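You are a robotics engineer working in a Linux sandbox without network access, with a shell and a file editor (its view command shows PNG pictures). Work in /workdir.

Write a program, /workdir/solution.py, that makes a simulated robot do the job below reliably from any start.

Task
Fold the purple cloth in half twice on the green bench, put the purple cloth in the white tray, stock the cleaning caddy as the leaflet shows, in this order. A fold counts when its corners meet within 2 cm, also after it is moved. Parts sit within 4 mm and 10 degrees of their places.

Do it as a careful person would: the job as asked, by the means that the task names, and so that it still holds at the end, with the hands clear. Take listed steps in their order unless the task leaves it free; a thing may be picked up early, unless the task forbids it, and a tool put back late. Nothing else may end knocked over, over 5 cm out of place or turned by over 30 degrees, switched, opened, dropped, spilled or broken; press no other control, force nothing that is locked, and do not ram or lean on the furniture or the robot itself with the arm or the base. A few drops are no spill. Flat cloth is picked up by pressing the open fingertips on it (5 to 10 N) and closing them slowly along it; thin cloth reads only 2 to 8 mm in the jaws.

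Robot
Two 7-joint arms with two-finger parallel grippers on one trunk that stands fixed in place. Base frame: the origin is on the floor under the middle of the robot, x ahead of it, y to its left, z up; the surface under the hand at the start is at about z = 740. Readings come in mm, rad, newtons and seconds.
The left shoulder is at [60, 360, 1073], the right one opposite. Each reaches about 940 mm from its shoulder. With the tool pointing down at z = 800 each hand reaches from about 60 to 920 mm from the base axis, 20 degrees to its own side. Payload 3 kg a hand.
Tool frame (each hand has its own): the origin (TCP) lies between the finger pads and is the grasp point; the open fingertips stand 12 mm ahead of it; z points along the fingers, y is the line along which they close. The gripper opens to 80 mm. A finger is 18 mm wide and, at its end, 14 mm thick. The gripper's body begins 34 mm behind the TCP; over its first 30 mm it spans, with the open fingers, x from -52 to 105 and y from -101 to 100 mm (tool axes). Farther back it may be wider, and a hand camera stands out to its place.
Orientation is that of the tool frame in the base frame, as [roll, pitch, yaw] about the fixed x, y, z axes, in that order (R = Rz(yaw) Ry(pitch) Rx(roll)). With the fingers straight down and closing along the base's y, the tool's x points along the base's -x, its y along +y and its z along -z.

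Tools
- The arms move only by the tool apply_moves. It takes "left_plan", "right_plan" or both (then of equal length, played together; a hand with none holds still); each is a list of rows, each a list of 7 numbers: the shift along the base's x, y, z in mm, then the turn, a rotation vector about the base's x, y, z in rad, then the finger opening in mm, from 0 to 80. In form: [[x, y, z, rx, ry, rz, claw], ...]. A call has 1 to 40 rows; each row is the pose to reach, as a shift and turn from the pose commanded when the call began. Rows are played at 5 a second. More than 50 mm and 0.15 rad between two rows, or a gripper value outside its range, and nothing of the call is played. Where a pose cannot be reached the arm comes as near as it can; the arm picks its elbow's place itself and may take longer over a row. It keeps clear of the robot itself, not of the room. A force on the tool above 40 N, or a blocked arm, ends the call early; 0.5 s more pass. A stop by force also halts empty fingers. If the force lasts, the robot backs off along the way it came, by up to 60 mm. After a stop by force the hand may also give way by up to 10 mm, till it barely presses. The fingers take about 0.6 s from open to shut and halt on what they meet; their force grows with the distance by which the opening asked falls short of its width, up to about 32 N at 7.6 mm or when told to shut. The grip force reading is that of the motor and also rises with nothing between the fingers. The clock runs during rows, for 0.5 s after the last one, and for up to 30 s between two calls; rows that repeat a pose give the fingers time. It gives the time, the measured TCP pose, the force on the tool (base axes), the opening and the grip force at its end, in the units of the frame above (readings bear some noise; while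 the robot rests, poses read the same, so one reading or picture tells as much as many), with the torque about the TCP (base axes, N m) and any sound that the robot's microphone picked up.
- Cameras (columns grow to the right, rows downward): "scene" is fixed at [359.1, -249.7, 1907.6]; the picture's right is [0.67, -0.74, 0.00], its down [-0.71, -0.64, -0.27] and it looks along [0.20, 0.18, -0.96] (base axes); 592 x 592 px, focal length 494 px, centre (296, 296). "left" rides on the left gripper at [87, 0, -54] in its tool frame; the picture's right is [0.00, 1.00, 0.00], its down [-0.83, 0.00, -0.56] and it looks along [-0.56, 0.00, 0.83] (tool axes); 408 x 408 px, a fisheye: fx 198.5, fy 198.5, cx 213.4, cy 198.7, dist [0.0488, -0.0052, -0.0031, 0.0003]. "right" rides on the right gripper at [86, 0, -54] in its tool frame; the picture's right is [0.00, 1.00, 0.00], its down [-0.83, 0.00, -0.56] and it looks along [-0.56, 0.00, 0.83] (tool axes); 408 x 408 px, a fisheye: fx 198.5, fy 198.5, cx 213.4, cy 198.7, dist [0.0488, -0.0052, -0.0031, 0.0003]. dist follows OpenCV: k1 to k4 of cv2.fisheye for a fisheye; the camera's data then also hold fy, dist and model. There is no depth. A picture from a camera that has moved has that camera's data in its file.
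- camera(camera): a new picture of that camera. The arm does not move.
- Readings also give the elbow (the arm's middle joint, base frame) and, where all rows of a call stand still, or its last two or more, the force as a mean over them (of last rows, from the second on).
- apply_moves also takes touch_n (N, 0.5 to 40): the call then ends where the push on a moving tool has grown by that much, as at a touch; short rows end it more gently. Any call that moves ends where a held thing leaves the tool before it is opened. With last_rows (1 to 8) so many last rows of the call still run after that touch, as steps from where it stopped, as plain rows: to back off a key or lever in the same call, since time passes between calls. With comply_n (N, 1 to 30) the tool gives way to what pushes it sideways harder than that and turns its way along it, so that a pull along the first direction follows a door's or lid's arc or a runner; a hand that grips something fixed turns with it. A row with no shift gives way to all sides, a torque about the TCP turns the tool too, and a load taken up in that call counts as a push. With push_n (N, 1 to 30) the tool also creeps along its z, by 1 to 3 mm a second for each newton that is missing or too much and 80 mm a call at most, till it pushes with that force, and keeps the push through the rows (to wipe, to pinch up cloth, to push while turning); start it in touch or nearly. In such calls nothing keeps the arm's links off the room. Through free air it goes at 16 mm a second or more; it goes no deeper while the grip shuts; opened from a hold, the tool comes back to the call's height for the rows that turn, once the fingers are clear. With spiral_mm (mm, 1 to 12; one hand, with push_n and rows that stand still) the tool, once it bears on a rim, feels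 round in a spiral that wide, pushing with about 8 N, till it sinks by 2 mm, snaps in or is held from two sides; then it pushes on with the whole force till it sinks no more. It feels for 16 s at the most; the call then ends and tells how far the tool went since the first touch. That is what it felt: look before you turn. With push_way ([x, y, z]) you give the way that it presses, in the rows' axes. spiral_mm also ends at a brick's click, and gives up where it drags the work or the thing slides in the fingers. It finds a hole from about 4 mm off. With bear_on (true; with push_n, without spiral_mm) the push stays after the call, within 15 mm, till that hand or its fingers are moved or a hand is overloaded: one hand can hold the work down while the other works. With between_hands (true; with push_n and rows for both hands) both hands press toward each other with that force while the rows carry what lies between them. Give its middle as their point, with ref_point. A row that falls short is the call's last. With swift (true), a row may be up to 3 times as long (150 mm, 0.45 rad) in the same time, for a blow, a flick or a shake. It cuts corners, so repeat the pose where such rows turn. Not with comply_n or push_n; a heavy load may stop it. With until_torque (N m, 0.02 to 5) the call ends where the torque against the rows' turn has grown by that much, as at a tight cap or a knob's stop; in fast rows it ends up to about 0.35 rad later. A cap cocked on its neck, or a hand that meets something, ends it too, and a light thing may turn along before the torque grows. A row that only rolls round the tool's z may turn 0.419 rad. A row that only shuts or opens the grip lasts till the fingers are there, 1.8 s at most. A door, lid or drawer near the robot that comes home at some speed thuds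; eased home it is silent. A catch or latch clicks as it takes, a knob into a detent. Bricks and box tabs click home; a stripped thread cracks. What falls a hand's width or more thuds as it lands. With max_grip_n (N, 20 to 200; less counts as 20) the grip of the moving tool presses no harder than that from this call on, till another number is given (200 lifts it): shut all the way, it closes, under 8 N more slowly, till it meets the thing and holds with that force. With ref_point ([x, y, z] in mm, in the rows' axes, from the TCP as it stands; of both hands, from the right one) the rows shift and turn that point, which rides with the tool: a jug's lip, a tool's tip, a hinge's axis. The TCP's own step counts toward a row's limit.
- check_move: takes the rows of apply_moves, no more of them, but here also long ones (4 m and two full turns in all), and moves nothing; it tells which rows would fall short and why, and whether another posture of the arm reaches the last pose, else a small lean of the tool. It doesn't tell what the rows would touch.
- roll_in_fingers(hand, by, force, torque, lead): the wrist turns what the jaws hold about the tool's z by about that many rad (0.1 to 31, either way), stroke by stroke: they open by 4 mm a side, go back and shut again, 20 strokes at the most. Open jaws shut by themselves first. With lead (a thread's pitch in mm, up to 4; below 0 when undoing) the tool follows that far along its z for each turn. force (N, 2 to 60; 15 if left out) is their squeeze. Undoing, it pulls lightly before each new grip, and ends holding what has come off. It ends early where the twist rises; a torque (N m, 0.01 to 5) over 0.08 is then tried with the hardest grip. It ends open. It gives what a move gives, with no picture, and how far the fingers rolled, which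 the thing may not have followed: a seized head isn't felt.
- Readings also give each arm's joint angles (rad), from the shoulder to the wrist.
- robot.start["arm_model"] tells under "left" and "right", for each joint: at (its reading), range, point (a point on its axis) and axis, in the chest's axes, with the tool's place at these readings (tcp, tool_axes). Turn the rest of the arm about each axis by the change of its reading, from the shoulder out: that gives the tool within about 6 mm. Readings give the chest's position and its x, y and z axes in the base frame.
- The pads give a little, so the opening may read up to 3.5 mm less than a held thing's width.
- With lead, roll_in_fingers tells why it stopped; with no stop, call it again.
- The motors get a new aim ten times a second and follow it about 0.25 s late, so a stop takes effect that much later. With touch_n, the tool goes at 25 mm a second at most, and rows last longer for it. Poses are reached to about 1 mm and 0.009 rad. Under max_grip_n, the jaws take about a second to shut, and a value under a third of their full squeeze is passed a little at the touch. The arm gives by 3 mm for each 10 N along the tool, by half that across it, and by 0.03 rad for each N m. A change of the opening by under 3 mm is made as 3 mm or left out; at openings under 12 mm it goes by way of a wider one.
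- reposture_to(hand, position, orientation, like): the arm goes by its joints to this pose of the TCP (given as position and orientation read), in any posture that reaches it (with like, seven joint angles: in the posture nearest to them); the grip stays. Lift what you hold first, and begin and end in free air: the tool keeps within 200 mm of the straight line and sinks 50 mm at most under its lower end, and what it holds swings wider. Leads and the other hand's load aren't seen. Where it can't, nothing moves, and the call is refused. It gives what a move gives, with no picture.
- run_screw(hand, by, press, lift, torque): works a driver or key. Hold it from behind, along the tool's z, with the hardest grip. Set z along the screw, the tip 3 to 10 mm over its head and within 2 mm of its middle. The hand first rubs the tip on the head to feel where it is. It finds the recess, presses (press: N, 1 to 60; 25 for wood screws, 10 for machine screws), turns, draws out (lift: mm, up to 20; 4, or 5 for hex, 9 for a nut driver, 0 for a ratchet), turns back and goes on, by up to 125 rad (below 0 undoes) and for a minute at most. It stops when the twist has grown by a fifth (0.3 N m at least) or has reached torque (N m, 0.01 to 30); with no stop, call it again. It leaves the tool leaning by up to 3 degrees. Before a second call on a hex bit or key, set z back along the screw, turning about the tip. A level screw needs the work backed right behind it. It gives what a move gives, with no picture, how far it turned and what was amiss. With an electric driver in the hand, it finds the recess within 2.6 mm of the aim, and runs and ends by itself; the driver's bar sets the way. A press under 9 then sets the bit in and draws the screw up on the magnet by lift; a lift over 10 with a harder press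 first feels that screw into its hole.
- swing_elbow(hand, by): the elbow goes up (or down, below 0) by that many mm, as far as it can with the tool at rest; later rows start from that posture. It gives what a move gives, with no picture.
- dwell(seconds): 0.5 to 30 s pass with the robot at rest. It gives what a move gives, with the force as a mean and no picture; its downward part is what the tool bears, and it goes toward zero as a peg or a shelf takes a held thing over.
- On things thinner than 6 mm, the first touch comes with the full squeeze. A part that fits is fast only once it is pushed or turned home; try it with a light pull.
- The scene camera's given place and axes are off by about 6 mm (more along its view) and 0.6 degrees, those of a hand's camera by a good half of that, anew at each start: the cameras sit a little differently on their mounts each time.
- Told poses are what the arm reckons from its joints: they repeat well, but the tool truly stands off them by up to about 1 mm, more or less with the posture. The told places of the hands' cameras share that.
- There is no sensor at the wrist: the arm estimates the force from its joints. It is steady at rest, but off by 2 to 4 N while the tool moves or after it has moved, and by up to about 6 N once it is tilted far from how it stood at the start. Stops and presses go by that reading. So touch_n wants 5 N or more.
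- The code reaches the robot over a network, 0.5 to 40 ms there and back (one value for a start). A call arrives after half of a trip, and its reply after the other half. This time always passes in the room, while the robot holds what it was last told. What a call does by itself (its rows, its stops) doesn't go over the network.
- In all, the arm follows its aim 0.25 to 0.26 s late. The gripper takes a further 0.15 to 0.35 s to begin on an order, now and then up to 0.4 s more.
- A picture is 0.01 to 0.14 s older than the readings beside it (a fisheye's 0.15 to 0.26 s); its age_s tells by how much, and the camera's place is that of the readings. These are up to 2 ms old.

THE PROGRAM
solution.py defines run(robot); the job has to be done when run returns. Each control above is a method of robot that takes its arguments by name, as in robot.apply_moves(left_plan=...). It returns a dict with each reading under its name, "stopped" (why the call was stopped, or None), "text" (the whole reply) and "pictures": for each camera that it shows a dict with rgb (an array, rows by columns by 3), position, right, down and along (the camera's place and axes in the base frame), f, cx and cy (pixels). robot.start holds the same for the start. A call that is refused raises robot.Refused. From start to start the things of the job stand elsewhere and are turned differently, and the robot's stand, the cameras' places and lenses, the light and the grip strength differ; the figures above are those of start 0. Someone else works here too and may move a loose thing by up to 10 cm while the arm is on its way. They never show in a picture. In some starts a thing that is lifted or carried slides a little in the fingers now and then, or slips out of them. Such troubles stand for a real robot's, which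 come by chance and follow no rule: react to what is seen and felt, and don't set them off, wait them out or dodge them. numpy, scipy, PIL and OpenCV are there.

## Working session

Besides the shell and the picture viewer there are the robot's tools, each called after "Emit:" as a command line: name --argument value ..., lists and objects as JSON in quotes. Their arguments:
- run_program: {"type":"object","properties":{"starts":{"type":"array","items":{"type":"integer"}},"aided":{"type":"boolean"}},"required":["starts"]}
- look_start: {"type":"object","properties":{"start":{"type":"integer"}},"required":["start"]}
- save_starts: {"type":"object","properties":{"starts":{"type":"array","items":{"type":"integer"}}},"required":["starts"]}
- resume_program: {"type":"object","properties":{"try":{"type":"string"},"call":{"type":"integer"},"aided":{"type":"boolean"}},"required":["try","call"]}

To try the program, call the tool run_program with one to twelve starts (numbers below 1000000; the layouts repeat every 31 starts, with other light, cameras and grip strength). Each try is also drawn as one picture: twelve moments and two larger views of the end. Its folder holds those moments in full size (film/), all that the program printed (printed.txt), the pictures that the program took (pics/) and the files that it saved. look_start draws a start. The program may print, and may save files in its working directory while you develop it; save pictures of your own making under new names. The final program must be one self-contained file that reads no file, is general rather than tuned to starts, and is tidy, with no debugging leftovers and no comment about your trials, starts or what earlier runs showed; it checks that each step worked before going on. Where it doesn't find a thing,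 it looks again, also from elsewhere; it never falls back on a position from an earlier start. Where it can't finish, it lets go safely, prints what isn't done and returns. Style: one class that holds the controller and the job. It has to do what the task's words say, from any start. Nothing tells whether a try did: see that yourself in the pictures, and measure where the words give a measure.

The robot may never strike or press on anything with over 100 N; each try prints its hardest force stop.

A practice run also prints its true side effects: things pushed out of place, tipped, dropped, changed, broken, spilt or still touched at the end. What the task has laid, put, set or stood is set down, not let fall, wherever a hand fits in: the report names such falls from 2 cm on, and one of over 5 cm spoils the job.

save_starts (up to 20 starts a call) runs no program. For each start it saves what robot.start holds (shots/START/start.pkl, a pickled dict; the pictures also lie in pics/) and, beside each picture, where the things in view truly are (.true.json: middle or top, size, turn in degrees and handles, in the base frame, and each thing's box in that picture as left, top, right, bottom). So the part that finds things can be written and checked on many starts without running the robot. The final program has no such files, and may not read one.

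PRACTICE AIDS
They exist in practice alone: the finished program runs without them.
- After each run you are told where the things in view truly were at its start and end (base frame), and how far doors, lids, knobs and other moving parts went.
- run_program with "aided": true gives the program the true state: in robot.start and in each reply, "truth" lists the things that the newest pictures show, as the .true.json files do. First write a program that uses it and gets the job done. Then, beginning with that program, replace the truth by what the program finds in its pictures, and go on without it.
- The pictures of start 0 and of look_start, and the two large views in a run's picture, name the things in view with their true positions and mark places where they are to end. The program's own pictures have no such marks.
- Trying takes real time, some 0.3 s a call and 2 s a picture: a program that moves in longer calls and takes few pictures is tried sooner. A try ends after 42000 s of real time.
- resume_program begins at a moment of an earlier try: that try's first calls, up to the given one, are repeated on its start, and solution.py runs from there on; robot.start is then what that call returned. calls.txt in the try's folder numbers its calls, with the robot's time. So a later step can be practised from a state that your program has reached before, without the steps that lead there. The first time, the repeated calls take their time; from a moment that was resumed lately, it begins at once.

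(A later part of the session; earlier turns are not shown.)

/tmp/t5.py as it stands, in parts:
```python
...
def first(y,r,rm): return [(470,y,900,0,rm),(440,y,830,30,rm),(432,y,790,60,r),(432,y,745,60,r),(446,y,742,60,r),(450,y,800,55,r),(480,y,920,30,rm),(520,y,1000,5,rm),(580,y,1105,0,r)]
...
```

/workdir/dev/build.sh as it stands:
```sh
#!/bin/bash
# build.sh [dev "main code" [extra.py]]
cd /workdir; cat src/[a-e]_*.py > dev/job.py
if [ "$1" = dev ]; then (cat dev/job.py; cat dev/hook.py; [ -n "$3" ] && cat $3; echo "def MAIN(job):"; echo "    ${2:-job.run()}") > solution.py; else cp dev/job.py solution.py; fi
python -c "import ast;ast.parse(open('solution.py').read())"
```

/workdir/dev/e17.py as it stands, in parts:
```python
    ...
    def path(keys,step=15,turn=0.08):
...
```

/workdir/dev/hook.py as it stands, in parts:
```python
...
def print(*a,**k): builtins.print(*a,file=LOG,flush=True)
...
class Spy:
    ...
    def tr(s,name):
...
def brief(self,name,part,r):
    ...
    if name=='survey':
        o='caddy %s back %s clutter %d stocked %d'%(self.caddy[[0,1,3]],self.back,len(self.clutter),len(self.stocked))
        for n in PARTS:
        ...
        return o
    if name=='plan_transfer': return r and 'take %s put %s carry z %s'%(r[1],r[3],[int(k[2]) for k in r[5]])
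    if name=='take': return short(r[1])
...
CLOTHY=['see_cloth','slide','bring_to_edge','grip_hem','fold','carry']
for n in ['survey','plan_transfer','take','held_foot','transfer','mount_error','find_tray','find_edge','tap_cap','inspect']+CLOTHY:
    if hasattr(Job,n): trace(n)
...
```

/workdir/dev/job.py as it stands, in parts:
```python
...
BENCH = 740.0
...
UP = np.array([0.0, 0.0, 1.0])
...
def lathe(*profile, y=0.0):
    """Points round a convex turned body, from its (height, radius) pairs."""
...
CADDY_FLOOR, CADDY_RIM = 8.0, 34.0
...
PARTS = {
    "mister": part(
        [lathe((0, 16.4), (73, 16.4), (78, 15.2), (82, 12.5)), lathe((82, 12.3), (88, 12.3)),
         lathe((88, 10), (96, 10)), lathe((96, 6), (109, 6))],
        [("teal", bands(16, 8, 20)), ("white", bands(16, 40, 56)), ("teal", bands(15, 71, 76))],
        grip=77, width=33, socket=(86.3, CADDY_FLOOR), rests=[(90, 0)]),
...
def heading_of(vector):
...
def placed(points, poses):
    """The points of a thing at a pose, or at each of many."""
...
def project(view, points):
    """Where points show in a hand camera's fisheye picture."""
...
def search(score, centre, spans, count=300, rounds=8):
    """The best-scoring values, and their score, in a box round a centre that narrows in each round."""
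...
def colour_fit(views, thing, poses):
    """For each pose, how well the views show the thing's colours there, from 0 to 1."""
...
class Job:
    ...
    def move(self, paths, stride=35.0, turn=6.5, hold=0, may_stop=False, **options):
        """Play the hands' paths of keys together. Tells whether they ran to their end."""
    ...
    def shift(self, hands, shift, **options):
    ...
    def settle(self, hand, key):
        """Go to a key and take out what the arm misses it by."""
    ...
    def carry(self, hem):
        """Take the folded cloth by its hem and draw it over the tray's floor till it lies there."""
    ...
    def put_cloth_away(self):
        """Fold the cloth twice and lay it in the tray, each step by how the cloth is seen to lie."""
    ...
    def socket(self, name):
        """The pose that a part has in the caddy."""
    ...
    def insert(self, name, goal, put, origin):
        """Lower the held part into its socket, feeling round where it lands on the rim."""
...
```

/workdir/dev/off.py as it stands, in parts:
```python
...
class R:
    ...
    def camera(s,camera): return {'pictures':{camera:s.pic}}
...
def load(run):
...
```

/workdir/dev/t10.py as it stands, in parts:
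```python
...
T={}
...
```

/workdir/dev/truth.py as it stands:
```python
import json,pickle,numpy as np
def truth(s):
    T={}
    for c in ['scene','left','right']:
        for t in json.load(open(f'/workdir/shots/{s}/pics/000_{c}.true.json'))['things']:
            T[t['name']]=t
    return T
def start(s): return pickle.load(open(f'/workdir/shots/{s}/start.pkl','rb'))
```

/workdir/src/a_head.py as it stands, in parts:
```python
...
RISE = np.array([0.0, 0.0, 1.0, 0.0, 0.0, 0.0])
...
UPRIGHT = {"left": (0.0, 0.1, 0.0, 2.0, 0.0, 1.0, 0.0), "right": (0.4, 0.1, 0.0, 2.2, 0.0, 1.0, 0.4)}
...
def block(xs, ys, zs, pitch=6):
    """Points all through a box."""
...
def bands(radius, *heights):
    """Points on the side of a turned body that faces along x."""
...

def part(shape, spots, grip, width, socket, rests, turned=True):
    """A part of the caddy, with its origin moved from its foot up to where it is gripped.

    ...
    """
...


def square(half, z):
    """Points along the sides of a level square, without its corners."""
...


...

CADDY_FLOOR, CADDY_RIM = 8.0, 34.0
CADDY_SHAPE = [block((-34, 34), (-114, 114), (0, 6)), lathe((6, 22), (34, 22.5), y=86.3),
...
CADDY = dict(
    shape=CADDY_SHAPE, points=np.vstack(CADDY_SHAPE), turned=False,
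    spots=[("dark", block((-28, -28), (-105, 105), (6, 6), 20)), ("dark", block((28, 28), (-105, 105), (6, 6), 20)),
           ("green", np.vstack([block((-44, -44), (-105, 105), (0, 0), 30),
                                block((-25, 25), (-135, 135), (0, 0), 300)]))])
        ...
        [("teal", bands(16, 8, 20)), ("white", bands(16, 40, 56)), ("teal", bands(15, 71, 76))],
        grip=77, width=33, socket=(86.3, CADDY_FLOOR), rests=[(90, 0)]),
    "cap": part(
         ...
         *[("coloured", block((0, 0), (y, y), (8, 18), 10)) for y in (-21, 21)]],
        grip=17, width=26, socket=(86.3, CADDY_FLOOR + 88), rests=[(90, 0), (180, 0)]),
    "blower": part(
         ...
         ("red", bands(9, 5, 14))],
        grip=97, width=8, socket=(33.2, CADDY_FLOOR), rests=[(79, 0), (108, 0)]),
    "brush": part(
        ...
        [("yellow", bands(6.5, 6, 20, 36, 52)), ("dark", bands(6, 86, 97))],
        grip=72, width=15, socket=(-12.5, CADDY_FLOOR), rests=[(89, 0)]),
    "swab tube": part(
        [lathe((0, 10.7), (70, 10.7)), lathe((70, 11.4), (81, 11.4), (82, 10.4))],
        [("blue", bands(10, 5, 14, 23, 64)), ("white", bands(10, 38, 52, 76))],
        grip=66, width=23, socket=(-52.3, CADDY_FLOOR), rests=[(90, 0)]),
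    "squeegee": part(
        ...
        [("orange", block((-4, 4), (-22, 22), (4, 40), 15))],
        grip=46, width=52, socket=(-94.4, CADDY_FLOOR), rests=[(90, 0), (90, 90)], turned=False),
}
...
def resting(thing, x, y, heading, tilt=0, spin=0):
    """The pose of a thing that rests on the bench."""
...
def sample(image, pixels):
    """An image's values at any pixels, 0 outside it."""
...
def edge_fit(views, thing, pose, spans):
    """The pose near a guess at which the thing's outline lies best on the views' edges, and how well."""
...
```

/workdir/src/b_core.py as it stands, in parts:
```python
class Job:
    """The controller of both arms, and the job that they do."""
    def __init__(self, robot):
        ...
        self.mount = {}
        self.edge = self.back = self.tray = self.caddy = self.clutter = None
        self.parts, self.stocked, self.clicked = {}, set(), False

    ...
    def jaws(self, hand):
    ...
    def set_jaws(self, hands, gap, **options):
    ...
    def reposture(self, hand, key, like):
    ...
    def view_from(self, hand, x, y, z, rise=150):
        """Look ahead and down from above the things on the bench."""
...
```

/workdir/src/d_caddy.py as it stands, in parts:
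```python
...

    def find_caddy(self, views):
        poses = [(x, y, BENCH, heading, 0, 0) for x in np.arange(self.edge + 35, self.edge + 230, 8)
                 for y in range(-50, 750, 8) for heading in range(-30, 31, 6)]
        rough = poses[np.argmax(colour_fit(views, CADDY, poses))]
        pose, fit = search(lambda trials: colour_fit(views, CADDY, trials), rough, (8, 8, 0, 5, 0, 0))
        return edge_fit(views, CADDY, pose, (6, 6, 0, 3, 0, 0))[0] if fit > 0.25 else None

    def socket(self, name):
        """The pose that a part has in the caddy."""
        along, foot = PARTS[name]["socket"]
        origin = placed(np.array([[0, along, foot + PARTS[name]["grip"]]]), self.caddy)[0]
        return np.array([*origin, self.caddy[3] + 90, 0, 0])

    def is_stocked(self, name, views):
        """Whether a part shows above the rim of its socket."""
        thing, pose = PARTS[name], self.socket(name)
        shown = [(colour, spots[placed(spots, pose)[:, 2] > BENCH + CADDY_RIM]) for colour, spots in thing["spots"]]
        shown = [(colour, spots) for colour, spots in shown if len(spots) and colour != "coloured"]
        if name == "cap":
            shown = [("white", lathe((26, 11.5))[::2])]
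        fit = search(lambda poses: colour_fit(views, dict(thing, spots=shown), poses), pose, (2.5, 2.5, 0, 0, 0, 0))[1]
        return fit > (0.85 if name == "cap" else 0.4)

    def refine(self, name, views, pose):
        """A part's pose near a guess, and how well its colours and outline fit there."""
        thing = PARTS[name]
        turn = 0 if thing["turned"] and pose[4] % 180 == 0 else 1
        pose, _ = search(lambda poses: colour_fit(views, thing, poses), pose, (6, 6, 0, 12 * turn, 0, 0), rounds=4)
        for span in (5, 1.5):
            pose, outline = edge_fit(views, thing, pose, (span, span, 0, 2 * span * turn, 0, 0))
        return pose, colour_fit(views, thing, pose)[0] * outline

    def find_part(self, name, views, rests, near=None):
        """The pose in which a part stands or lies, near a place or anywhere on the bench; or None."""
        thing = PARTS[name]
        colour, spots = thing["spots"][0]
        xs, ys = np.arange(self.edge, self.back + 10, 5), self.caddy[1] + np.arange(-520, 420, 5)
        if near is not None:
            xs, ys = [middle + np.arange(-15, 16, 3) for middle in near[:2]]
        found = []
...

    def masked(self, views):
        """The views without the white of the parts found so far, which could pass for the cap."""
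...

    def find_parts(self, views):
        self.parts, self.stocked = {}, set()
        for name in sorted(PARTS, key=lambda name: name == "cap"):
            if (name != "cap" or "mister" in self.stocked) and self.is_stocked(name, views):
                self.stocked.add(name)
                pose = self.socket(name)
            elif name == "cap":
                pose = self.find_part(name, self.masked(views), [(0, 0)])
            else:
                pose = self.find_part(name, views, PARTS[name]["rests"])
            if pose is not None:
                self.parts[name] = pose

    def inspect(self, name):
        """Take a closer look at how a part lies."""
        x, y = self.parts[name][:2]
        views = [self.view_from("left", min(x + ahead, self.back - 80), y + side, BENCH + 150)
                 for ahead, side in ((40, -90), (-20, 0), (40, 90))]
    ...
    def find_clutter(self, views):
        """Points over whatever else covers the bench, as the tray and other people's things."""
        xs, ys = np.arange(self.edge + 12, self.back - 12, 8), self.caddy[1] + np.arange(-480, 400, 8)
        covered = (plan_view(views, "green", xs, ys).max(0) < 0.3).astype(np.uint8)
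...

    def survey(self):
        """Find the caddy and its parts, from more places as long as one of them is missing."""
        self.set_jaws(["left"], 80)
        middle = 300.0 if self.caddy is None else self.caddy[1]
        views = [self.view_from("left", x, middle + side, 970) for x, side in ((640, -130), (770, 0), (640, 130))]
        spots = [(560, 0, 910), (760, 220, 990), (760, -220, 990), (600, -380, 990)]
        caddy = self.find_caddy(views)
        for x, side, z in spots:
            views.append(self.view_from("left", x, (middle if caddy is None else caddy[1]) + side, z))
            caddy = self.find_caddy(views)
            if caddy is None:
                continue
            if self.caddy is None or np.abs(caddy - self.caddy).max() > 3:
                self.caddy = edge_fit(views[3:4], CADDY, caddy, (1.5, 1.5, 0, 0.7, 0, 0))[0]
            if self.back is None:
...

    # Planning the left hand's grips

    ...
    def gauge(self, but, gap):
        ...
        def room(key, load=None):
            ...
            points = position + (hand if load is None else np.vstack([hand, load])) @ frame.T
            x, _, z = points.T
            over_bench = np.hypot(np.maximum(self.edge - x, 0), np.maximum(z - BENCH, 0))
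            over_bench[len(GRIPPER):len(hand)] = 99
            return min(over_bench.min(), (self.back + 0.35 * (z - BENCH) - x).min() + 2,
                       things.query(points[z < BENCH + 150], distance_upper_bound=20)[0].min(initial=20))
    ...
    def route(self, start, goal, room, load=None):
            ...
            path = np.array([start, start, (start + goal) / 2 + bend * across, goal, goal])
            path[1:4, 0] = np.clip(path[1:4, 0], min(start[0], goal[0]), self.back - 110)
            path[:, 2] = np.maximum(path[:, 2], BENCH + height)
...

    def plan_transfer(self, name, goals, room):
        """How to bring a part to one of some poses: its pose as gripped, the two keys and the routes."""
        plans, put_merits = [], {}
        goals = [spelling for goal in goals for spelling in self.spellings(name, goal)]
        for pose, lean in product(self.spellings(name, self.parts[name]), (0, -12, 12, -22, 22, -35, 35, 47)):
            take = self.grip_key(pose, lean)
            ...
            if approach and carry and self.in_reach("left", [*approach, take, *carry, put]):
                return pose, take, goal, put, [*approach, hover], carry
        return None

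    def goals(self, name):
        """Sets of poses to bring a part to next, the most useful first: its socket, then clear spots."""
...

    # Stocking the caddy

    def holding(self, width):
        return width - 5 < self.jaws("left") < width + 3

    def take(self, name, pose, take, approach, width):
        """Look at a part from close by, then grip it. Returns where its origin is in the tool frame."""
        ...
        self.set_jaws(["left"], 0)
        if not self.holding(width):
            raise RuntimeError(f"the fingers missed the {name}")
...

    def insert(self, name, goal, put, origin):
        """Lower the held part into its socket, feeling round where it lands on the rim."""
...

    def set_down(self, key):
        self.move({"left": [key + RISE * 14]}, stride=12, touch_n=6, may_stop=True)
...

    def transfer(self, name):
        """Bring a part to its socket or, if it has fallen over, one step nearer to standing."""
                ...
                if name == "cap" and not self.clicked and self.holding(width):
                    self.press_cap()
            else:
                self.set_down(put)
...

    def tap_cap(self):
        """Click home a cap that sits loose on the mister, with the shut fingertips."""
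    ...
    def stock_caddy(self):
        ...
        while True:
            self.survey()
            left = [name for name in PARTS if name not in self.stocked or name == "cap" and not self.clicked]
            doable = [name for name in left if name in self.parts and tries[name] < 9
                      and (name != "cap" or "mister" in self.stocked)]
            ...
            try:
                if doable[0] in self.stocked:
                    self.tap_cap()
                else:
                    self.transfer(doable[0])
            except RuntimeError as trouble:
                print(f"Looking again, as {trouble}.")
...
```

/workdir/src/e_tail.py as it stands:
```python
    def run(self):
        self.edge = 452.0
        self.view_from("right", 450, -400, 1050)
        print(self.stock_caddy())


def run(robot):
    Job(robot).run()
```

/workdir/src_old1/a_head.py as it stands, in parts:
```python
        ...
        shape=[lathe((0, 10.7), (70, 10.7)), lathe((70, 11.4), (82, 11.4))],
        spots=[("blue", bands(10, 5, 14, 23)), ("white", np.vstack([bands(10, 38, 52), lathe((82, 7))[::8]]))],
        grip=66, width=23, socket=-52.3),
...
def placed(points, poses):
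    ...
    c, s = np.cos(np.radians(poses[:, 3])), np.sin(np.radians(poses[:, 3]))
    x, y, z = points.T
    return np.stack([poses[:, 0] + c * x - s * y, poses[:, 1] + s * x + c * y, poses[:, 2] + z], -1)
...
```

View /workdir/view/a.png

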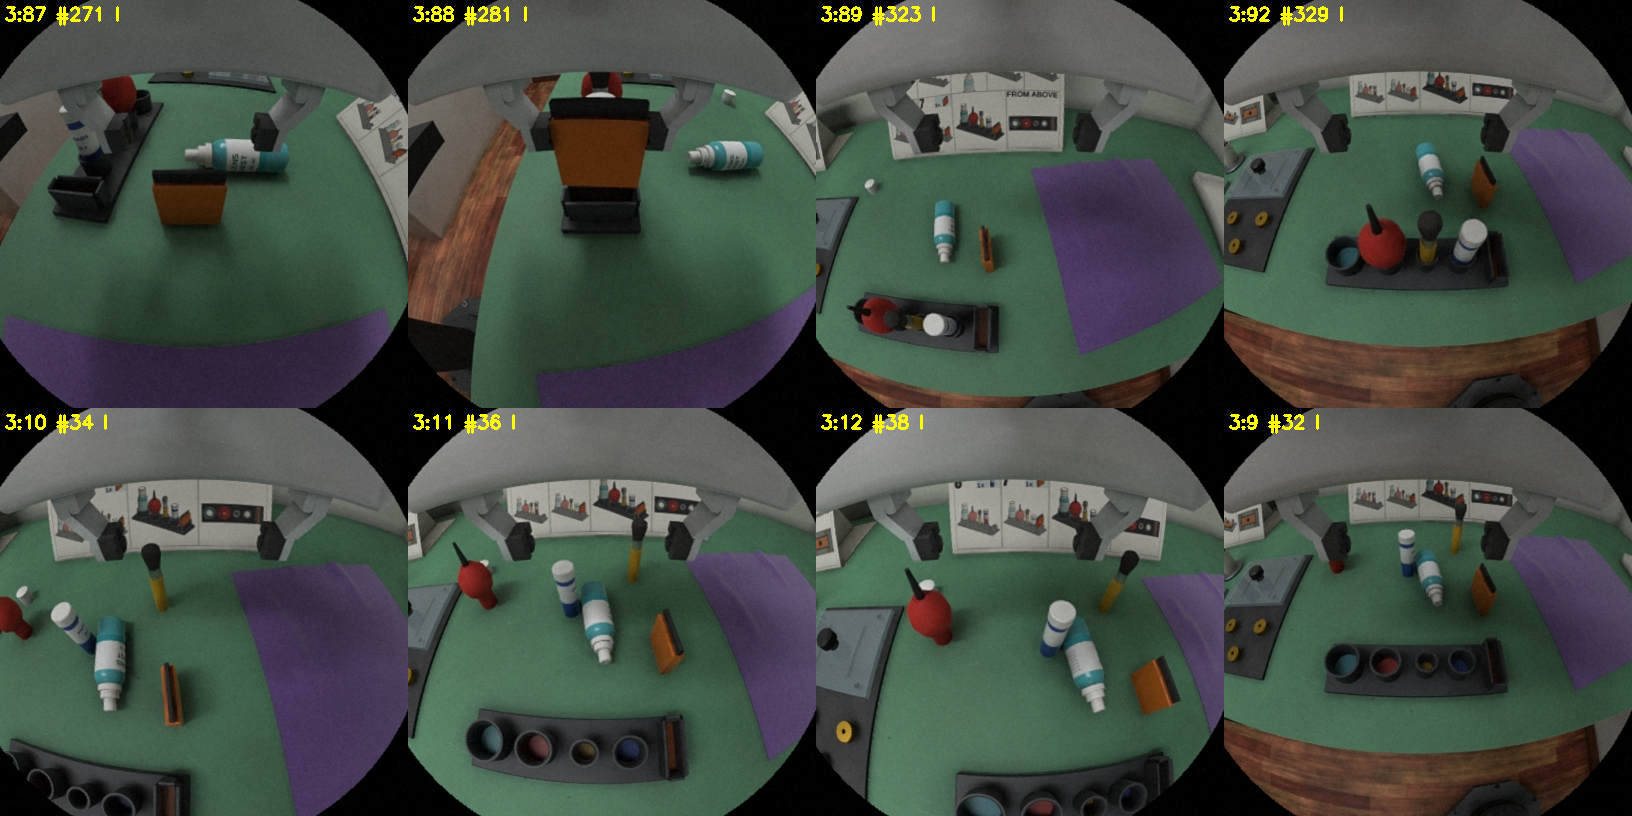

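```bash
cd /workdir && grep -l spiral dev/*.py; grep -n spiral dev/e*.py dev/x*.py | cut -c1-220; grep -h -i spiral runs/*/log.txt runs/*/printed.txt 2>/dev/null | cut -c1-260 | head -20; sed -n '275,284p' runs/038_start3/calls.txt | cut -c1-150
```

```text
275 425.1 s apply_moves
276 426.7 s apply_moves
277 427.6 s apply_moves
278 430.0 s apply_moves
279 430.9 s apply_moves
280 431.9 s apply_moves
281 431.9 s camera
282 432.9 s apply_moves
283 435.4 s apply_moves
284 436.1 s apply_moves
```

```bash
cd /workdir && cat > dev/x4.py <<'E'
def X4(job):
    job.key['left'][3]=179.9; job.gap['left']=0
    for dx,dy in [(0,-3),(3,0),(-3,3),(0,5),(2.5,-4),(0,0)]:
        k=np.array([547+dx,243.6+dy,782+29,180,0,0])
        job.settle('left',k)
        t=job.reading['time']
        job.move({'left':[job.key['left']]},hold=4,push_n=8,spiral_mm=7,may_stop=True)
        print((dx,dy),round(job.reading['time']-t,1),job.key['left'],[l for l in job.reading['text'].split('\n') if not l.startswith(('left_','right_','time','chest','truth'))],job.robot.T['cleaning caddy']['centre'] if 'cleaning caddy' in job.robot.T else None,job.robot.tr('squeegee'))
        job.shift(['left'],UP*(822-job.key['left'][2]),stride=8,may_stop=True)
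        job.robot.camera(camera='left')
E
bash dev/build.sh dev "X4(job)" dev/x4.py
```

```text
(no output)
```

Emit:
resume_program --try "038_start3" --call 282 --aided true

```text
start 3: the program ran to its end; ended at 486 s after 28 calls; force stops 0; side effects: sc squeegee is still touched; picture: runs/048_start3/film.png
truly, at the start (base frame, mm): purple cloth middle [707.0, -37.0, 741.0], its own corners [[501.0, 110.0, 741.0], [558.0, -240.0, 741.0], [910.0, -180.0, 741.0], [855.0, 162.0, 741.0]], 100% lying open; green bench top [797.0, 333.0, 740.0], turned -90.0 degrees; tray top [715.0, -407.0, 744.0], turned -95.0 degrees; teal mister middle [766.0, 326.0, 794.0], turned 3.0 degrees; red dust blower middle [738.0, 485.0, 799.0], turned 119.0 degrees; yellow lens brush middle [784.0, 264.0, 792.0], turned -76.0 degrees; blue swab tube middle [721.0, 352.0, 781.0], turned 5.0 degrees; orange squeegee middle [656.0, 240.0, 771.0], turned -82.0 degrees; white mister cap middle [806.0, 519.0, 753.0], turned 105.0 degrees; cleaning caddy middle [547.0, 338.0, 757.0], turned -90.0 degrees; brass thumb nut middle [599.0, 588.0, 753.0], turned -90.0 degrees; white tray middle [715.0, -407.0, 755.0], turned -95.0 degrees; brass thumb nut middle [547.0, 628.0, 753.0], turned -90.0 degrees
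truly, at the end (base frame, mm): purple cloth middle [707.0, -37.0, 741.0], its own corners [[501.0, 110.0, 741.0], [558.0, -240.0, 741.0], [910.0, -180.0, 741.0], [855.0, 162.0, 741.0]], 100% lying open; green bench top [797.0, 333.0, 740.0], turned -90.0 degrees; tray top [715.0, -407.0, 744.0], turned -95.0 degrees; teal mister middle [695.0, 315.0, 757.0], turned 99.0 degrees; red dust blower middle [547.0, 370.0, 807.0], turned 119.0 degrees; yellow lens brush middle [546.0, 325.0, 800.0], turned -76.0 degrees; blue swab tube middle [547.0, 285.0, 789.0], turned 7.0 degrees; orange squeegee middle [547.0, 243.0, 819.0], turned -91.0 degrees; white mister cap middle [806.0, 519.0, 753.0], turned 105.0 degrees; cleaning caddy middle [547.0, 337.0, 757.0], turned -91.0 degrees; brass thumb nut middle [599.0, 588.0, 753.0], turned -90.0 degrees; brass thumb nut middle [547.0, 628.0, 753.0], turned -90.0 degrees; white tray middle [715.0, -407.0, 755.0], turned -95.0 degrees; clamp rest middle [652.0, 648.0, 746.0], turned -90.0 degrees; brass thumb nut middle [599.0, 668.0, 753.0], turned -90.0 degrees; clear press plate middle [707.0, 648.0, 770.0], turned -90.0 degrees
```

```bash
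cd /workdir && grep -v '^   #' runs/048_start3/log.txt | grep -v END | cut -c1-520
```

```text
   MOVED #3  orange squeegee [547. 241. 808.] -> [547. 242. 779.] 0
(0, -3) 4.2 [547.2 241.8 781.7 180.    0.    0. ] ["left joints allow a turn about the tool's z of: [6.283, -1.047]", 'the left tool went since the first touch: [-0.6, 0.5, -21.0]', 'stopped in row 5 (left hand): it sank and bears again, or is held from two sides; the commanded pose is now the measured one'] [547.0, 337.0, 757.0] ([547, 242, 779], -90.0, 0)
   MOVED #4  orange squeegee [547. 242. 779.] -> [547. 243. 819.] 0
   MOVED #6  orange squeegee [547. 243. 819.] -> [549. 244. 808.] 1
   MOVED #7  orange squeegee [549. 244. 808.] -> [549. 243. 779.] 0
(3, 0) 5.1 [548.8 242.1 781.7 180.    0.    0. ] ["left joints allow a turn about the tool's z of: [6.283, -1.047]", 'the left tool went since the first touch: [-0.3, -1.2, -22.0]', 'stopped in row 5 (left hand): it sank and bears again, or is held from two sides; the commanded pose is now the measured one'] [548.0, 337.0, 757.0] ([549, 243, 779], -91.0, 0)
   MOVED #8  orange squeegee [549. 243. 779.] -> [549. 243. 820.] 0
   MOVED #10  orange squeegee [549. 243. 820.] -> [544. 247. 808.] 1
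   MOVED #11  orange squeegee [544. 247. 808.] -> [546. 242. 779.] 1
(-3, 3) 6.9 [545.7 241.5 781.9 180.    0.    0. ] ["left joints allow a turn about the tool's z of: [6.283, -1.047]", 'the left tool went since the first touch: [1.2, -4.4, -23.6]', 'stopped in row 5 (left hand): it sank and bears again, or is held from two sides; the commanded pose is now the measured one'] [546.0, 337.0, 757.0] ([546, 242, 779], -91.0, 1)
   MOVED #12  orange squeegee [546. 242. 779.] -> [545. 243. 819.] 1
   MOVED #14  orange squeegee [545. 243. 819.] -> [548. 250. 808.] 1
   MOVED #16  orange squeegee [548. 249. 809.] -> [546. 243. 779.] 0
(0, 5) 7.4 [545.6 241.9 781.7 180.    0.    0. ] ["left joints allow a turn about the tool's z of: [6.283, -1.047]", 'the left tool went since the first touch: [-1.8, -6.2, -23.9]', 'stopped in row 5 (left hand): it sank and bears again, or is held from two sides; the commanded pose is now the measured one'] [546.0, 337.0, 757.0] ([546, 243, 779], -90.0, 0)
   MOVED #17  orange squeegee [546. 243. 779.] -> [546. 243. 820.] 1
   MOVED #19  orange squeegee [546. 243. 820.] -> [549. 241. 808.] 1
   MOVED #21  orange squeegee [550. 240. 808.] -> [546. 241. 779.] 2
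(2.5, -4) 5.4 [546.3 240.1 781.9 180.    0.    0. ] ["left joints allow a turn about the tool's z of: [6.283, -1.047]", 'the left tool went since the first touch: [-3.9, 0.7, -23.7]', 'stopped in row 5 (left hand): it sank and bears again, or is held from two sides; the commanded pose is now the measured one'] [547.0, 336.0, 757.0] ([546, 241, 779], -91.0, 2)
   MOVED #22  orange squeegee [546. 241. 779.] -> [546. 242. 819.] 1
   MOVED #24  orange squeegee [546. 242. 819.] -> [547. 244. 808.] 2
   MOVED #26  orange squeegee [548. 245. 809.] -> [547. 243. 779.] 1
(0, 0) 4.2 [546.9 242.  781.7 180.    0.    0. ] ["left joints allow a turn about the tool's z of: [6.283, -1.047]", 'the left tool went since the first touch: [-1.0, -0.3, -21.3]', 'stopped in row 5 (left hand): it sank and bears again, or is held from two sides; the commanded pose is now the measured one'] [547.0, 337.0, 757.0] ([547, 243, 779], -90.0, 1)
   MOVED #27  orange squeegee [547. 243. 779.] -> [547. 243. 819.] 1
```

```bash
cd /workdir && grep -H -E "SLID|left the tool" runs/0[0-3]*/log.txt | grep -v Looking | sed 's/runs\///; s/\/log.txt//; s/stopped in //; s/(left hand): the held thing //' | cut -c1-170 | head -50; grep -h held_foot runs/03*/log.txt | awk '{print $4,$5,$6,$7,$8}' | paste -sd';' | cut -c1-1500
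```

```text
038_start2:   #22 t34 ['row 11 left the tool'] ('l', [547.2, 372.7, 872.1], [0.1, -3.5, -0.4], 0.0)
038_start3:   #21 t33 ['heard: thud', 'row 5 left the tool'] ('l', [765.0, 326.9, 912.2], [-0.9, -1.9, -0.1], 23.0)
038_start3:   SLID #21 mister [-0.7  0.2 22.3] [  6.3 -71.7 154.7] 90
mister [ 0. -0.6 39.8];cap [ 1.9 0.6 39.3];blower [ 0.1 0.5 39.6];brush [ 1.8 1.5 39.7];swab tube [ 0.3 0.;squeegee [-0.2 -2.3 39.8] |;blower [ 0. 0.2 39.8];brush [ 1.2 -0.3 39.7];swab tube [-0.4 0.4 40.3];squeegee [-0.1 0.8 40.2] |;squeegee [ 0.4 0.7 40.5];squeegee [-0.3 -3. 39.7] |;mister [ 0. -0.1 40.4];cap [ 0.1 -1.7 39.8];blower [ 0.5 -0.4 40.;brush [-0.3 0. 39.4] |;swab tube [-0.3 0.7 39.1]
```

```bash
cd /workdir && python - <<'E'
import sys; sys.path.insert(0,'dev')
from truth import *
import numpy as np
for s in range(40):
    T=truth(s); l=T.get('leaflet'); b=T.get('green bench')
    if l: print(s,l.get('centre'),l.get('yaw'),l.get('size'),b and b['top'][1],end=' | ')
import pickle
for r in ['038_start2','038_start3','038_start5']:
    P=pickle.load(open(f'runs/{r}/pics.pkl','rb')); print(r,P[-1]['truth'].get('leaflet'))
E
```

```text
29 [982.0, 263.0, 873.0] -85.0 [420.0, 193.0, 265.0] 233.0 | 038_start2 {'name': 'leaflet', 'centre': [999.0, 311.0, 873.0], 'size': [420.0, 193.0, 265.0], 'yaw': -92.0, 'tilt': 0, 'foot_top_z': [740.0, 1005.0]}
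038_start3 {'name': 'leaflet', 'centre': [1003.0, 294.0, 873.0], 'size': [420.0, 193.0, 265.0], 'yaw': -89.0, 'tilt': 0, 'foot_top_z': [740.0, 1005.0]}
038_start5 {'name': 'leaflet', 'centre': [1017.0, 210.0, 873.0], 'size': [420.0, 193.0, 265.0], 'yaw': -93.0, 'tilt': 0, 'foot_top_z': [740.0, 1005.0]}
```

```bash
cd /workdir && cat > dev/t15.py <<'E'
from off import *
NM={'mister':'teal mister','cap':'white mister cap','blower':'red dust blower','brush':'yellow lens brush','swab tube':'blue swab tube','squeegee':'orange squeegee'}
def fit(j,name,views):
    thing, pose = PARTS[name], j.socket(name)
    shown = [(colour, spots[placed(spots, pose)[:, 2] > BENCH + CADDY_RIM]) for colour, spots in thing["spots"]]
    shown = [(colour, spots) for colour, spots in shown if len(spots) and colour != "coloured"]
    if name == "cap": shown = [("white", lathe((26, 11.5))[::2])]
    return search(lambda poses: colour_fit(views, dict(thing, spots=shown), poses), pose, (2.5, 2.5, 0, 0, 0, 0))[1]
for run in sys.argv[1:]:
    j,P,view=load(run); res={n:([],[]) for n in PARTS}
    for i,p in enumerate(P):
        if p['where']=='survey' and abs(p['read']['left_position'][0]-560)<3:
            c=p['truth']['cleaning caddy']['centre']; j.caddy=np.array([c[0],c[1],BENCH,0,0,0.]); v=view(i)
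            for n in PARTS:
                t=p['truth'][NM[n]]['centre']; inn=np.linalg.norm(np.array(t[:2])-j.socket(n)[:2])<5
                res[n][int(inn)].append(fit(j,n,[v]))
    print(run,*['%s out %.2f in %.2f |'%(n,max(a,default=-1),min(b,default=-1)) for n,(a,b) in res.items()])
E
cd dev && bash build.sh && python t15.py 038_start2 038_start3 038_start5
```

```text
038_start2 mister out 0.00 in 0.69 | cap out 0.25 in 0.31 | blower out 0.19 in 0.94 | brush out 0.44 in 1.00 | swab tube out 0.00 in 0.00 | squeegee out 0.19 in 1.00 |
038_start3 mister out 0.01 in -1.00 | cap out 0.30 in -1.00 | blower out 0.25 in 0.94 | brush out 0.25 in 1.00 | swab tube out 0.00 in 0.00 | squeegee out 0.19 in 1.00 |
038_start5 mister out 0.00 in 0.68 | cap out 0.25 in 0.31 | blower out 0.25 in 0.94 | brush out 0.52 in 1.00 | swab tube out 0.00 in 0.26 | squeegee out 0.18 in -1.00 |
```

```bash
cd /workdir/dev && cat > t16.py <<'E'
from off import *
ims=[]
for run,i in (('038_start5',130),('038_start5',10),('038_start2',119)):
    j,P,view=load(run); p=P[i]; v=view(i); c=p['truth']['cleaning caddy']['centre']; j.caddy=np.array([c[0],c[1],BENCH,0,0,0.])
    im=cv2.resize(np.clip(v['image']*1.3,0,255).astype(np.uint8),None,fx=3,fy=3,interpolation=cv2.INTER_CUBIC)
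    for n in ('swab tube','mister','cap'):
        pose=j.socket(n); pose[3]=0; pose[5]=heading_of(v['position']-pose[:3])
        for col,sp in PARTS[n]['spots']:
            for q in project(v,placed(sp,pose)): cv2.circle(im,tuple(((q+.5)*3).astype(int)),1,{'white':(255,0,255),'coloured':(0,255,0)}.get(col,(255,255,0)),-1)
    ims.append(im[::-1,::-1][520:920,130:980])
cv2.imwrite('/workdir/view/a.png',np.vstack(ims)[...,::-1])
E
python t16.py
```

```text
(no output)
```

View /workdir/view/a.png

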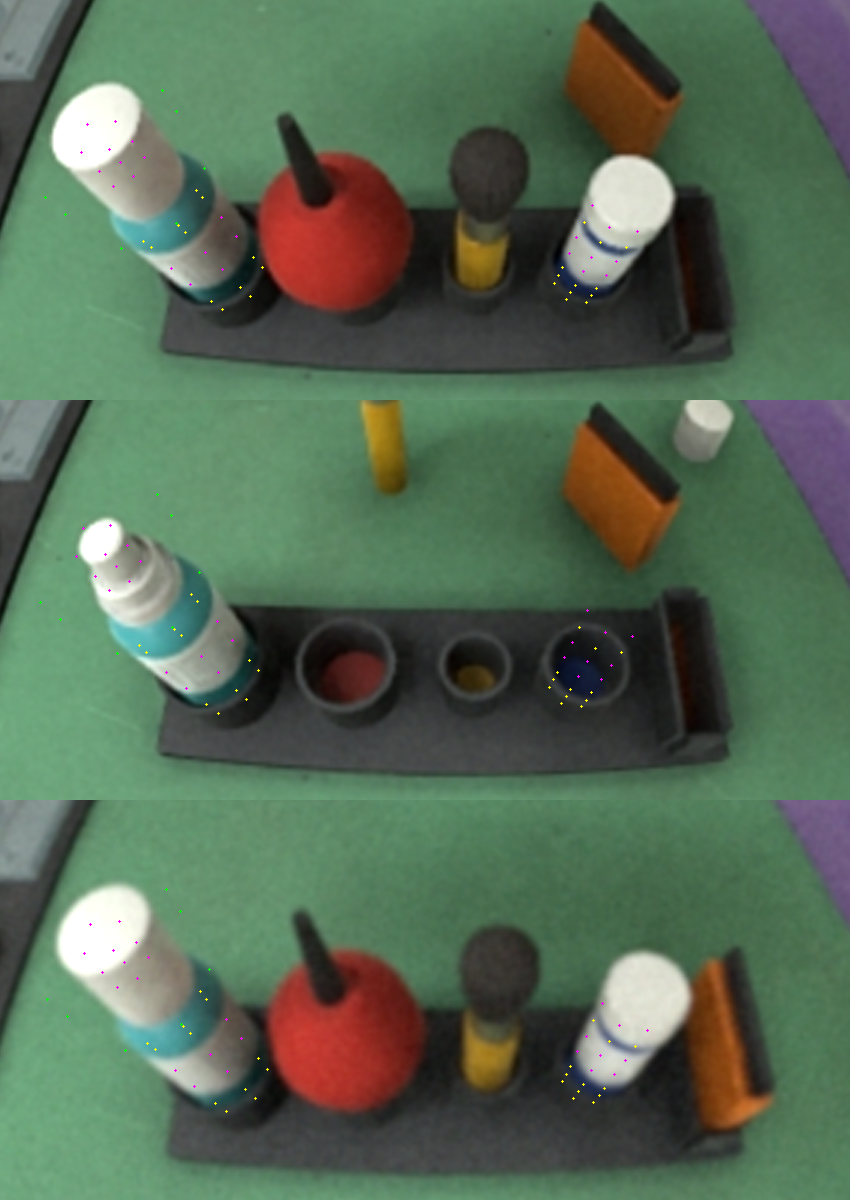

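```bash
cd /workdir && cp -r src /tmp/src_047 && python - <<'E'
def sub(s,a,b,new):
    i=s.index(a); k=s.index(b,i) if b else len(s)
    return s[:i]+new+s[k:]
s=open('src/a_head.py').read()
s=sub(s,'def part(shape','def square','''def part(shape, spots, crown, grip, width, socket, rests, turned=True):
    """A part of the caddy, with its origin moved from its foot up to where it is gripped.

    shape: its convex pieces. spots: points that show its colours, the most telling first.
    crown: such points that show when it is stocked. socket: its place along the caddy and
    its foot's height there. rests: its tilts and spins on a level top.
    """
    shape = [piece - UP * grip for piece in shape]
    *spots, crown = [(colour, points - UP * grip) for colour, points in (*spots, crown)]
    return dict(shape=shape, points=np.vstack(shape), spots=spots, crown=crown, grip=grip, width=width,
                socket=socket, rests=[(0, 0), *rests], turned=turned)


''')
s=s.replace('''        grip=77, width=33,''','''        ("teal", bands(15, 71, 76)), grip=77, width=33,''')
s=s.replace('''        grip=17, width=26,''','''        ("white", lathe((26, 11.5))), grip=17, width=26,''')
s=s.replace('''        grip=97, width=8,''','''        ("red", bands(20, 52, 62)), grip=97, width=8,''')
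s=s.replace('''        grip=72, width=15,''','''        ("yellow", bands(6.5, 48, 54)), grip=72, width=15,''')
s=s.replace('''        grip=66, width=23,''','''        ("white", lathe((82, 8))), grip=66, width=23,''')
s=s.replace('''        grip=46, width=52, socket=(-94.4, CADDY_FLOOR), rests=[(90, 0), (90, 90)], turned=False),''','''        ("orange", block((0, 0), (-20, 20), (42, 42))), grip=46, width=52, socket=(-94.4, CADDY_FLOOR),
        rests=[(90, 0), (90, 90)], turned=False),''')
s=s.replace('bands(10, 5, 14, 23, 64)','bands(10, 5, 14, 23)')
s=s.replace('CADDY_FLOOR, CADDY_RIM = 8.0, 34.0','CADDY_FLOOR = 8.0')
open('src/a_head.py','w').write(s)

s=open('src/b_core.py').read()
s=s.replace('self.edge = self.back = self.tray','self.edge = self.leaflet = self.tray')
open('src/b_core.py','w').write(s)

s=open('src/d_caddy.py').read()
s=sub(s,'    def find_caddy','    def socket','''    def find_caddy(self, views):
        poses = [(x, y, BENCH, heading, 0, 0) for x in np.arange(self.edge + 35, self.edge + 230, 8)
                 for y in range(-50, 750, 8) for heading in range(-36, 37, 6)]
        rough = poses[np.argmax(colour_fit(views, CADDY, poses))]
        pose, fit = search(lambda trials: colour_fit(views, CADDY, trials), rough, (8, 8, 0, 5, 0, 0))
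        for span in (8, 2):
            pose = edge_fit(views, CADDY, pose, (span, span, 0, span / 2, 0, 0))[0]
        return pose if fit > 0.25 else None

    def see_caddy(self):
        """Find the caddy, and return two views of its side in which its parts don't hide each other."""
        x, y = (self.edge + 100, 300) if self.caddy is None else self.caddy[:2]
        for shift in (60, 140, -300, 100):
            views = [self.view_from("left", x + 15, y + side, BENCH + 175) for side in (-55, 55)]
            caddy = self.find_caddy(views)
            if caddy is not None and np.hypot(*caddy[:2] - (x, y)) < 30:
                self.caddy = caddy
                return views
            x, y = (x, y + shift) if caddy is None else caddy[:2]
        raise RuntimeError("the caddy can't be found")

    def find_leaflet(self, views):
        """The line of the leaflet's lower edge, as slope and offset of x over y."""
        ys, margins = np.arange(-170, 80, 6), np.array([2, 5, 12, 25])[:, None, None]

        def score(lines):
            sides = [np.stack(np.broadcast_arrays(lines[:, :1] * ys + lines[:, 1:] + sign * margins,
                                                  ys + self.caddy[1], BENCH), -1) for sign in (-1, 1)]
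            near, far = [np.max([sample(view["green"], project(view, side)) for view in views], 0) for side in sides]
            return (near - far).mean((0, 2))

        slope, x = search(score, (0, self.edge + 460), (0.15, 130))[0]
        return slope, x - slope * self.caddy[1]

    def back(self, y):
        """The x up to which the bench is free in front of the leaflet."""
        return np.polyval(self.leaflet, y)

''')
s=sub(s,'    def is_stocked','    def refine','''    def is_stocked(self, name, views):
        """Whether a part shows above its socket."""
        crown = dict(PARTS[name], spots=[PARTS[name]["crown"]])
        return search(lambda poses: colour_fit(views, crown, poses), self.socket(name), (3, 3, 0, 0, 0, 0))[1] > 0.8

''')
s=s.replace("np.arange(self.edge, self.back + 10, 5)","np.arange(self.edge, self.back(self.caddy[1]) + 20, 5)")
s=s.replace("min(x + ahead, self.back - 80)","min(x + ahead, self.back(y) - 80)")
s=s.replace("np.arange(self.edge + 12, self.back - 12, 8)","np.arange(self.edge + 12, self.back(self.caddy[1]) - 40, 8)")
s=s.replace("(self.back + 0.35 * (z - BENCH) - x)","(self.back(y) + 0.35 * (z - BENCH) - x)").replace("x, _, z = points.T","x, y, z = points.T")
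s=s.replace("min(start[0], goal[0]), self.back - 110)","min(start[0], goal[0]), self.back(start[1]) - 110)")
s=sub(s,'    def find_parts','    def inspect','''    def find_parts(self, views):
        self.parts = {name: self.socket(name) for name in self.stocked}
        for name in sorted(PARTS.keys() - self.stocked, key=lambda name: name == "cap"):
            if name == "cap":
                pose = self.find_part(name, self.masked(views), [(0, 0)])
            else:
                pose = self.find_part(name, views, PARTS[name]["rests"])
            if pose is not None:
                self.parts[name] = pose

''')
s=sub(s,'    def survey','    # Planning','''    def survey(self):
        """Find the caddy and its parts, from more places as long as one of them is missing."""
        self.set_jaws(["left"], 80)
        views = self.see_caddy()
        self.stocked = {name for name in PARTS if self.is_stocked(name, views)}
        for spots in (((680, 140), (770, 0), (680, -140)), ((760, -260), (600, -360)), ((760, 240), (600, 280))):
            views += [self.view_from("left", x, self.caddy[1] + side, BENCH + 235) for x, side in spots]
            self.leaflet = self.leaflet or self.find_leaflet(views)
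            self.find_parts(views)
            if len(self.parts) == len(PARTS):
                break
        self.clutter = self.find_clutter(views)

''')
s=sub(s,'    def plan_transfer','        plans, put_merits','''    def plan_transfer(self, name, start, goals):
        """How to bring a part to one of some poses: its pose as gripped, the two keys and the routes."""
        width = 12 if start[5] == 90 else PARTS[name]["width"]
        room = self.gauge(name, width + 20)
''')
s=s.replace("self.spellings(name, self.parts[name]), (0, -12","self.spellings(name, start), (0, -12")
s=s.replace("return pose, take, goal, put, [*approach, hover], carry","return name, width, pose, take, goal, put, [*approach, hover], carry")
s=sub(s,'    def goals','    # Stocking','''    def clear_places(self, name, pose):
        """Sets of poses in the clear to bring a part to, the most useful first: standing, then easy to set up."""
        thing, (tilt, spin) = PARTS[name], pose[4:]
        things = cKDTree(np.vstack([self.solids(name), placed(CADDY["points"], self.caddy), self.clutter])[:, :2])

        def clear_spot(x):
            spots = [(self.edge + x, self.caddy[1] - side) for side in range(230, 420, 20)]
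            return spots[np.argmax(np.minimum(things.query(spots)[0], 110))]

        if tilt < 150:
            spots = [clear_spot(x) for x in ((70, 140) if tilt else (140, 220, 300))]
            yield [resting(thing, *spot, heading, 0, spin) for spot in spots if things.query(spot)[0] > 50
                   for heading in ((0,) if thing["turned"] else (0, 45, 90, 135))]
        if tilt:
            yield [resting(thing, *clear_spot(70 if tilt > 150 else 170), heading, thing["rests"][1][0], spin)
                   for heading in ((0,) if tilt > 150 else (180, 210, 240))]

    def next_moves(self, name):
        """Moves that help to stock a part, the most useful first, down to taking its neighbours away."""
        pose = self.parts[name]
        if pose[4] == 0:
            yield name, pose, [self.socket(name)]
        distances = {other: np.linalg.norm(self.parts[other][:2] - pose[:2]) for other in self.parts.keys() - self.stocked}
        for other in sorted(distances, key=distances.get):
            starts = [self.parts[other]] if distances[other] < 170 else []
            if starts and not PARTS[other]["turned"] and starts[0][4] == 0:
                starts.append(starts[0] + [0, 0, 0, -90, 0, 90])
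            yield from ((other, start, goals) for start in starts for goals in self.clear_places(other, start))

''')
s=sub(s,'    def insert','    def set_down','''    def press(self, force, **options):
        """Push straight down, and listen for the cap's click."""
        self.move({"left": [self.key["left"]]}, hold=6, push_n=force, push_way=[0, 0, -1], may_stop=True, **options)
        self.clicked |= "snap" in self.reading["text"]

    def insert(self, name, goal, put, origin):
        """Lower the held part into its socket, feeling round where it lands on the rim."""
        self.settle("left", put + RISE * 40)
        put = put - [*self.held_foot(name, goal, origin)[:2], 0, 0, 0, 0]
        self.settle("left", put + RISE * 40)
        self.move({"left": [put + RISE * 28]}, stride=4, touch_n=6, may_stop=True)
        self.press(29 if name == "cap" else 8, spiral_mm=8)
        if self.key["left"][2] - put[2] > 16:
            raise RuntimeError(f"the {name} doesn't go in")

''')
s=sub(s,'    def transfer','    def tap_cap','''    def transfer(self, name, width, pose, take, goal, put, approach, carry):
        """Take a part and put it at its goal, or back where it was if that fails."""
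        take, origin = self.take(name, pose, take, approach, width)
        try:
            self.move({"left": [take + RISE * (carry[0][2] - take[2])]}, stride=20)
            self.move({"left": carry[1:]}, stride=25)
            if np.allclose(goal[:3], self.socket(name)[:3]):
                self.insert(name, goal, put, origin)
            else:
                self.set_down(put)
        except RuntimeError:
            self.set_jaws(["left"], 0)
            if self.jaws("left") > 2:
                self.move({"left": carry[::-1]}, stride=25)
                self.set_down(take)
            raise
        finally:
            self.set_jaws(["left"], width + 16)

    def advance(self, name):
        """Bring a part to its socket or, if it has fallen over or is hemmed in, one step nearer to that."""
        if name in self.stocked:
            return self.tap_cap()
        if name == "cap" or self.parts[name][4]:
            self.inspect(name)
        plan = next(filter(None, (self.plan_transfer(*move) for move in self.next_moves(name))), None)
        if plan is None:
            raise RuntimeError(f"there is no way to grip the {name}")
        self.transfer(*plan)

''')
s=s.replace('''        self.press_cap()
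        self.clicked |= abs''','''        self.press(29)
        self.clicked |= abs''')
s=s.replace('''                if doable[0] in self.stocked:
                    self.tap_cap()
                else:
                    self.transfer(doable[0])
''','''                self.advance(doable[0])
''')
s=s.replace('''            self.survey()
            left =''','''            self.survey()
            self.clicked &= "cap" in self.stocked
            left =''')
s=s.replace('''    def holding(self, width):
        return width - 5 < self.jaws("left") < width + 3

''','').replace('if not self.holding(width):','if not width - 5 < self.jaws("left") < width + 3:')
open('src/d_caddy.py','w').write(s)

open('src/e_tail.py','w').write('''    def run(self):
        self.put_cloth_away()
        self.view_from("right", 450, -400, BENCH + 310)
        self.reposture("left", (500, 300, BENCH + 270, 90, 0, 0), UPRIGHT["left"])
        print(self.stock_caddy())


def run(robot):
    Job(robot).run()
''')
s=open('dev/hook.py').read()
s=s.replace("""o='caddy %s back %s clutter %d stocked %d'%(self.caddy[[0,1,3]],self.back,len(self.clutter),len(self.stocked))""",
"""t=spy.T.get('cleaning caddy'); l=spy.T.get('leaflet')
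        o='caddy err %s back %.0f/%s clutter %d stocked %d'%(t and self.caddy[[0,1,3]]-[*t['centre'][:2],t['yaw']+90],self.back(l['centre'][1] if l else 300),l and l['centre'][0]-96,len(self.clutter),len(self.stocked))""")
s=s.replace("""return r and 'take %s put %s carry z %s'%(r[1],r[3],[int(k[2]) for k in r[5]])""","""return r and 'take %s put %s carry z %s'%(r[3],r[5],[int(k[2]) for k in r[7]])""")
s=s.replace("'held_foot','transfer',","'held_foot','insert','transfer',")
open('dev/hook.py','w').write(s)
E
grep -n "CADDY_RIM\|self.back\b[^(]\|holding" src/*.py; bash dev/build.sh dev; cd dev; python - <<'E'
from off import *
for run,idx in (('038_start5',[1,2,3,4]),('038_start2',[1,2,3,4]),('038_start3',[1,2,3,4]),('038_start5',[127,128,129,130])):
    j,P,view=load(run); V=[view(i) for i in idx]; t=time.time()
    j.caddy=j.find_caddy(V[3:]); j.leaflet=j.find_leaflet(V); l=P[-1]['truth']['leaflet']
    print(j.caddy,P[-1]['truth']['cleaning caddy']['centre'],j.back(l['centre'][1]),np.degrees(j.leaflet[0]),l['centre'][0]-96.5,l['yaw'],[n for n in PARTS if j.is_stocked(n,V[3:])],time.time()-t)
E
```

```text
[547.3 336.6 740.   -0.3   0.    0. ] [548.0, 337.0, 757.0] 925.1148050671629 2.2586029059555686 920.5 -93.0 ['brush'] 0.8531966209411621
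[546.9 286.1 740.   -0.2   0.    0. ] [547.0, 288.0, 757.0] 906.9512200569422 3.477082684512697 902.5 -92.0 [] 0.8200235366821289
[547.  335.  740.   -0.1   0.    0. ] [547.0, 337.0, 757.0] 909.6948887627395 -1.2037252355122283 906.5 -89.0 [] 0.8480103015899658
[548.  336.5 740.   -0.5   0.    0. ] [548.0, 337.0, 757.0] 924.7510223713401 2.835017590081055 920.5 -93.0 ['mister', 'cap', 'blower', 'brush', 'swab tube'] 0.8423306941986084
```

```bash
cd /workdir && sed -i 's/("yellow", bands(6.5, 48, 54))/("yellow", bands(6.5, 54, 59))/' src/a_head.py && sed -i 's/self.socket(name), (3, 3, 0, 0, 0, 0))\[1\] > 0.8/self.socket(name), (2, 2, 0, 0, 0, 0))[1] > 0.8/' src/d_caddy.py && bash dev/build.sh dev && cat > dev/ca.sh <<'E'
#!/bin/bash
# ca.sh N [extra regex] [width]: troubles in caddy logs
for d in /workdir/runs/$1_start*; do echo "== $(basename $d) $(grep -oE "GAP [0-9]+" $d/log.txt | tail -1) $(grep -E '^\[' $d/log.txt | tail -1) $(grep -oE '^END t[0-9]+ real [0-9]+' $d/log.txt) surveys $(grep -c ' survey ' $d/log.txt)"; grep -E "Looking|Error|left the tool|WRONG|MISSING|MOVED|SLID|40 N${2:+|$2}" $d/log.txt | grep -v "^Looking.*left the tool" | sed -E 's/caddy err [^|]*//; s/stopped in row [0-9]+ \(left hand\): //; s/ +/ /g' | cut -c1-${3:-190} | head -${4:-10}; done
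E
```

```text
(no output)
```

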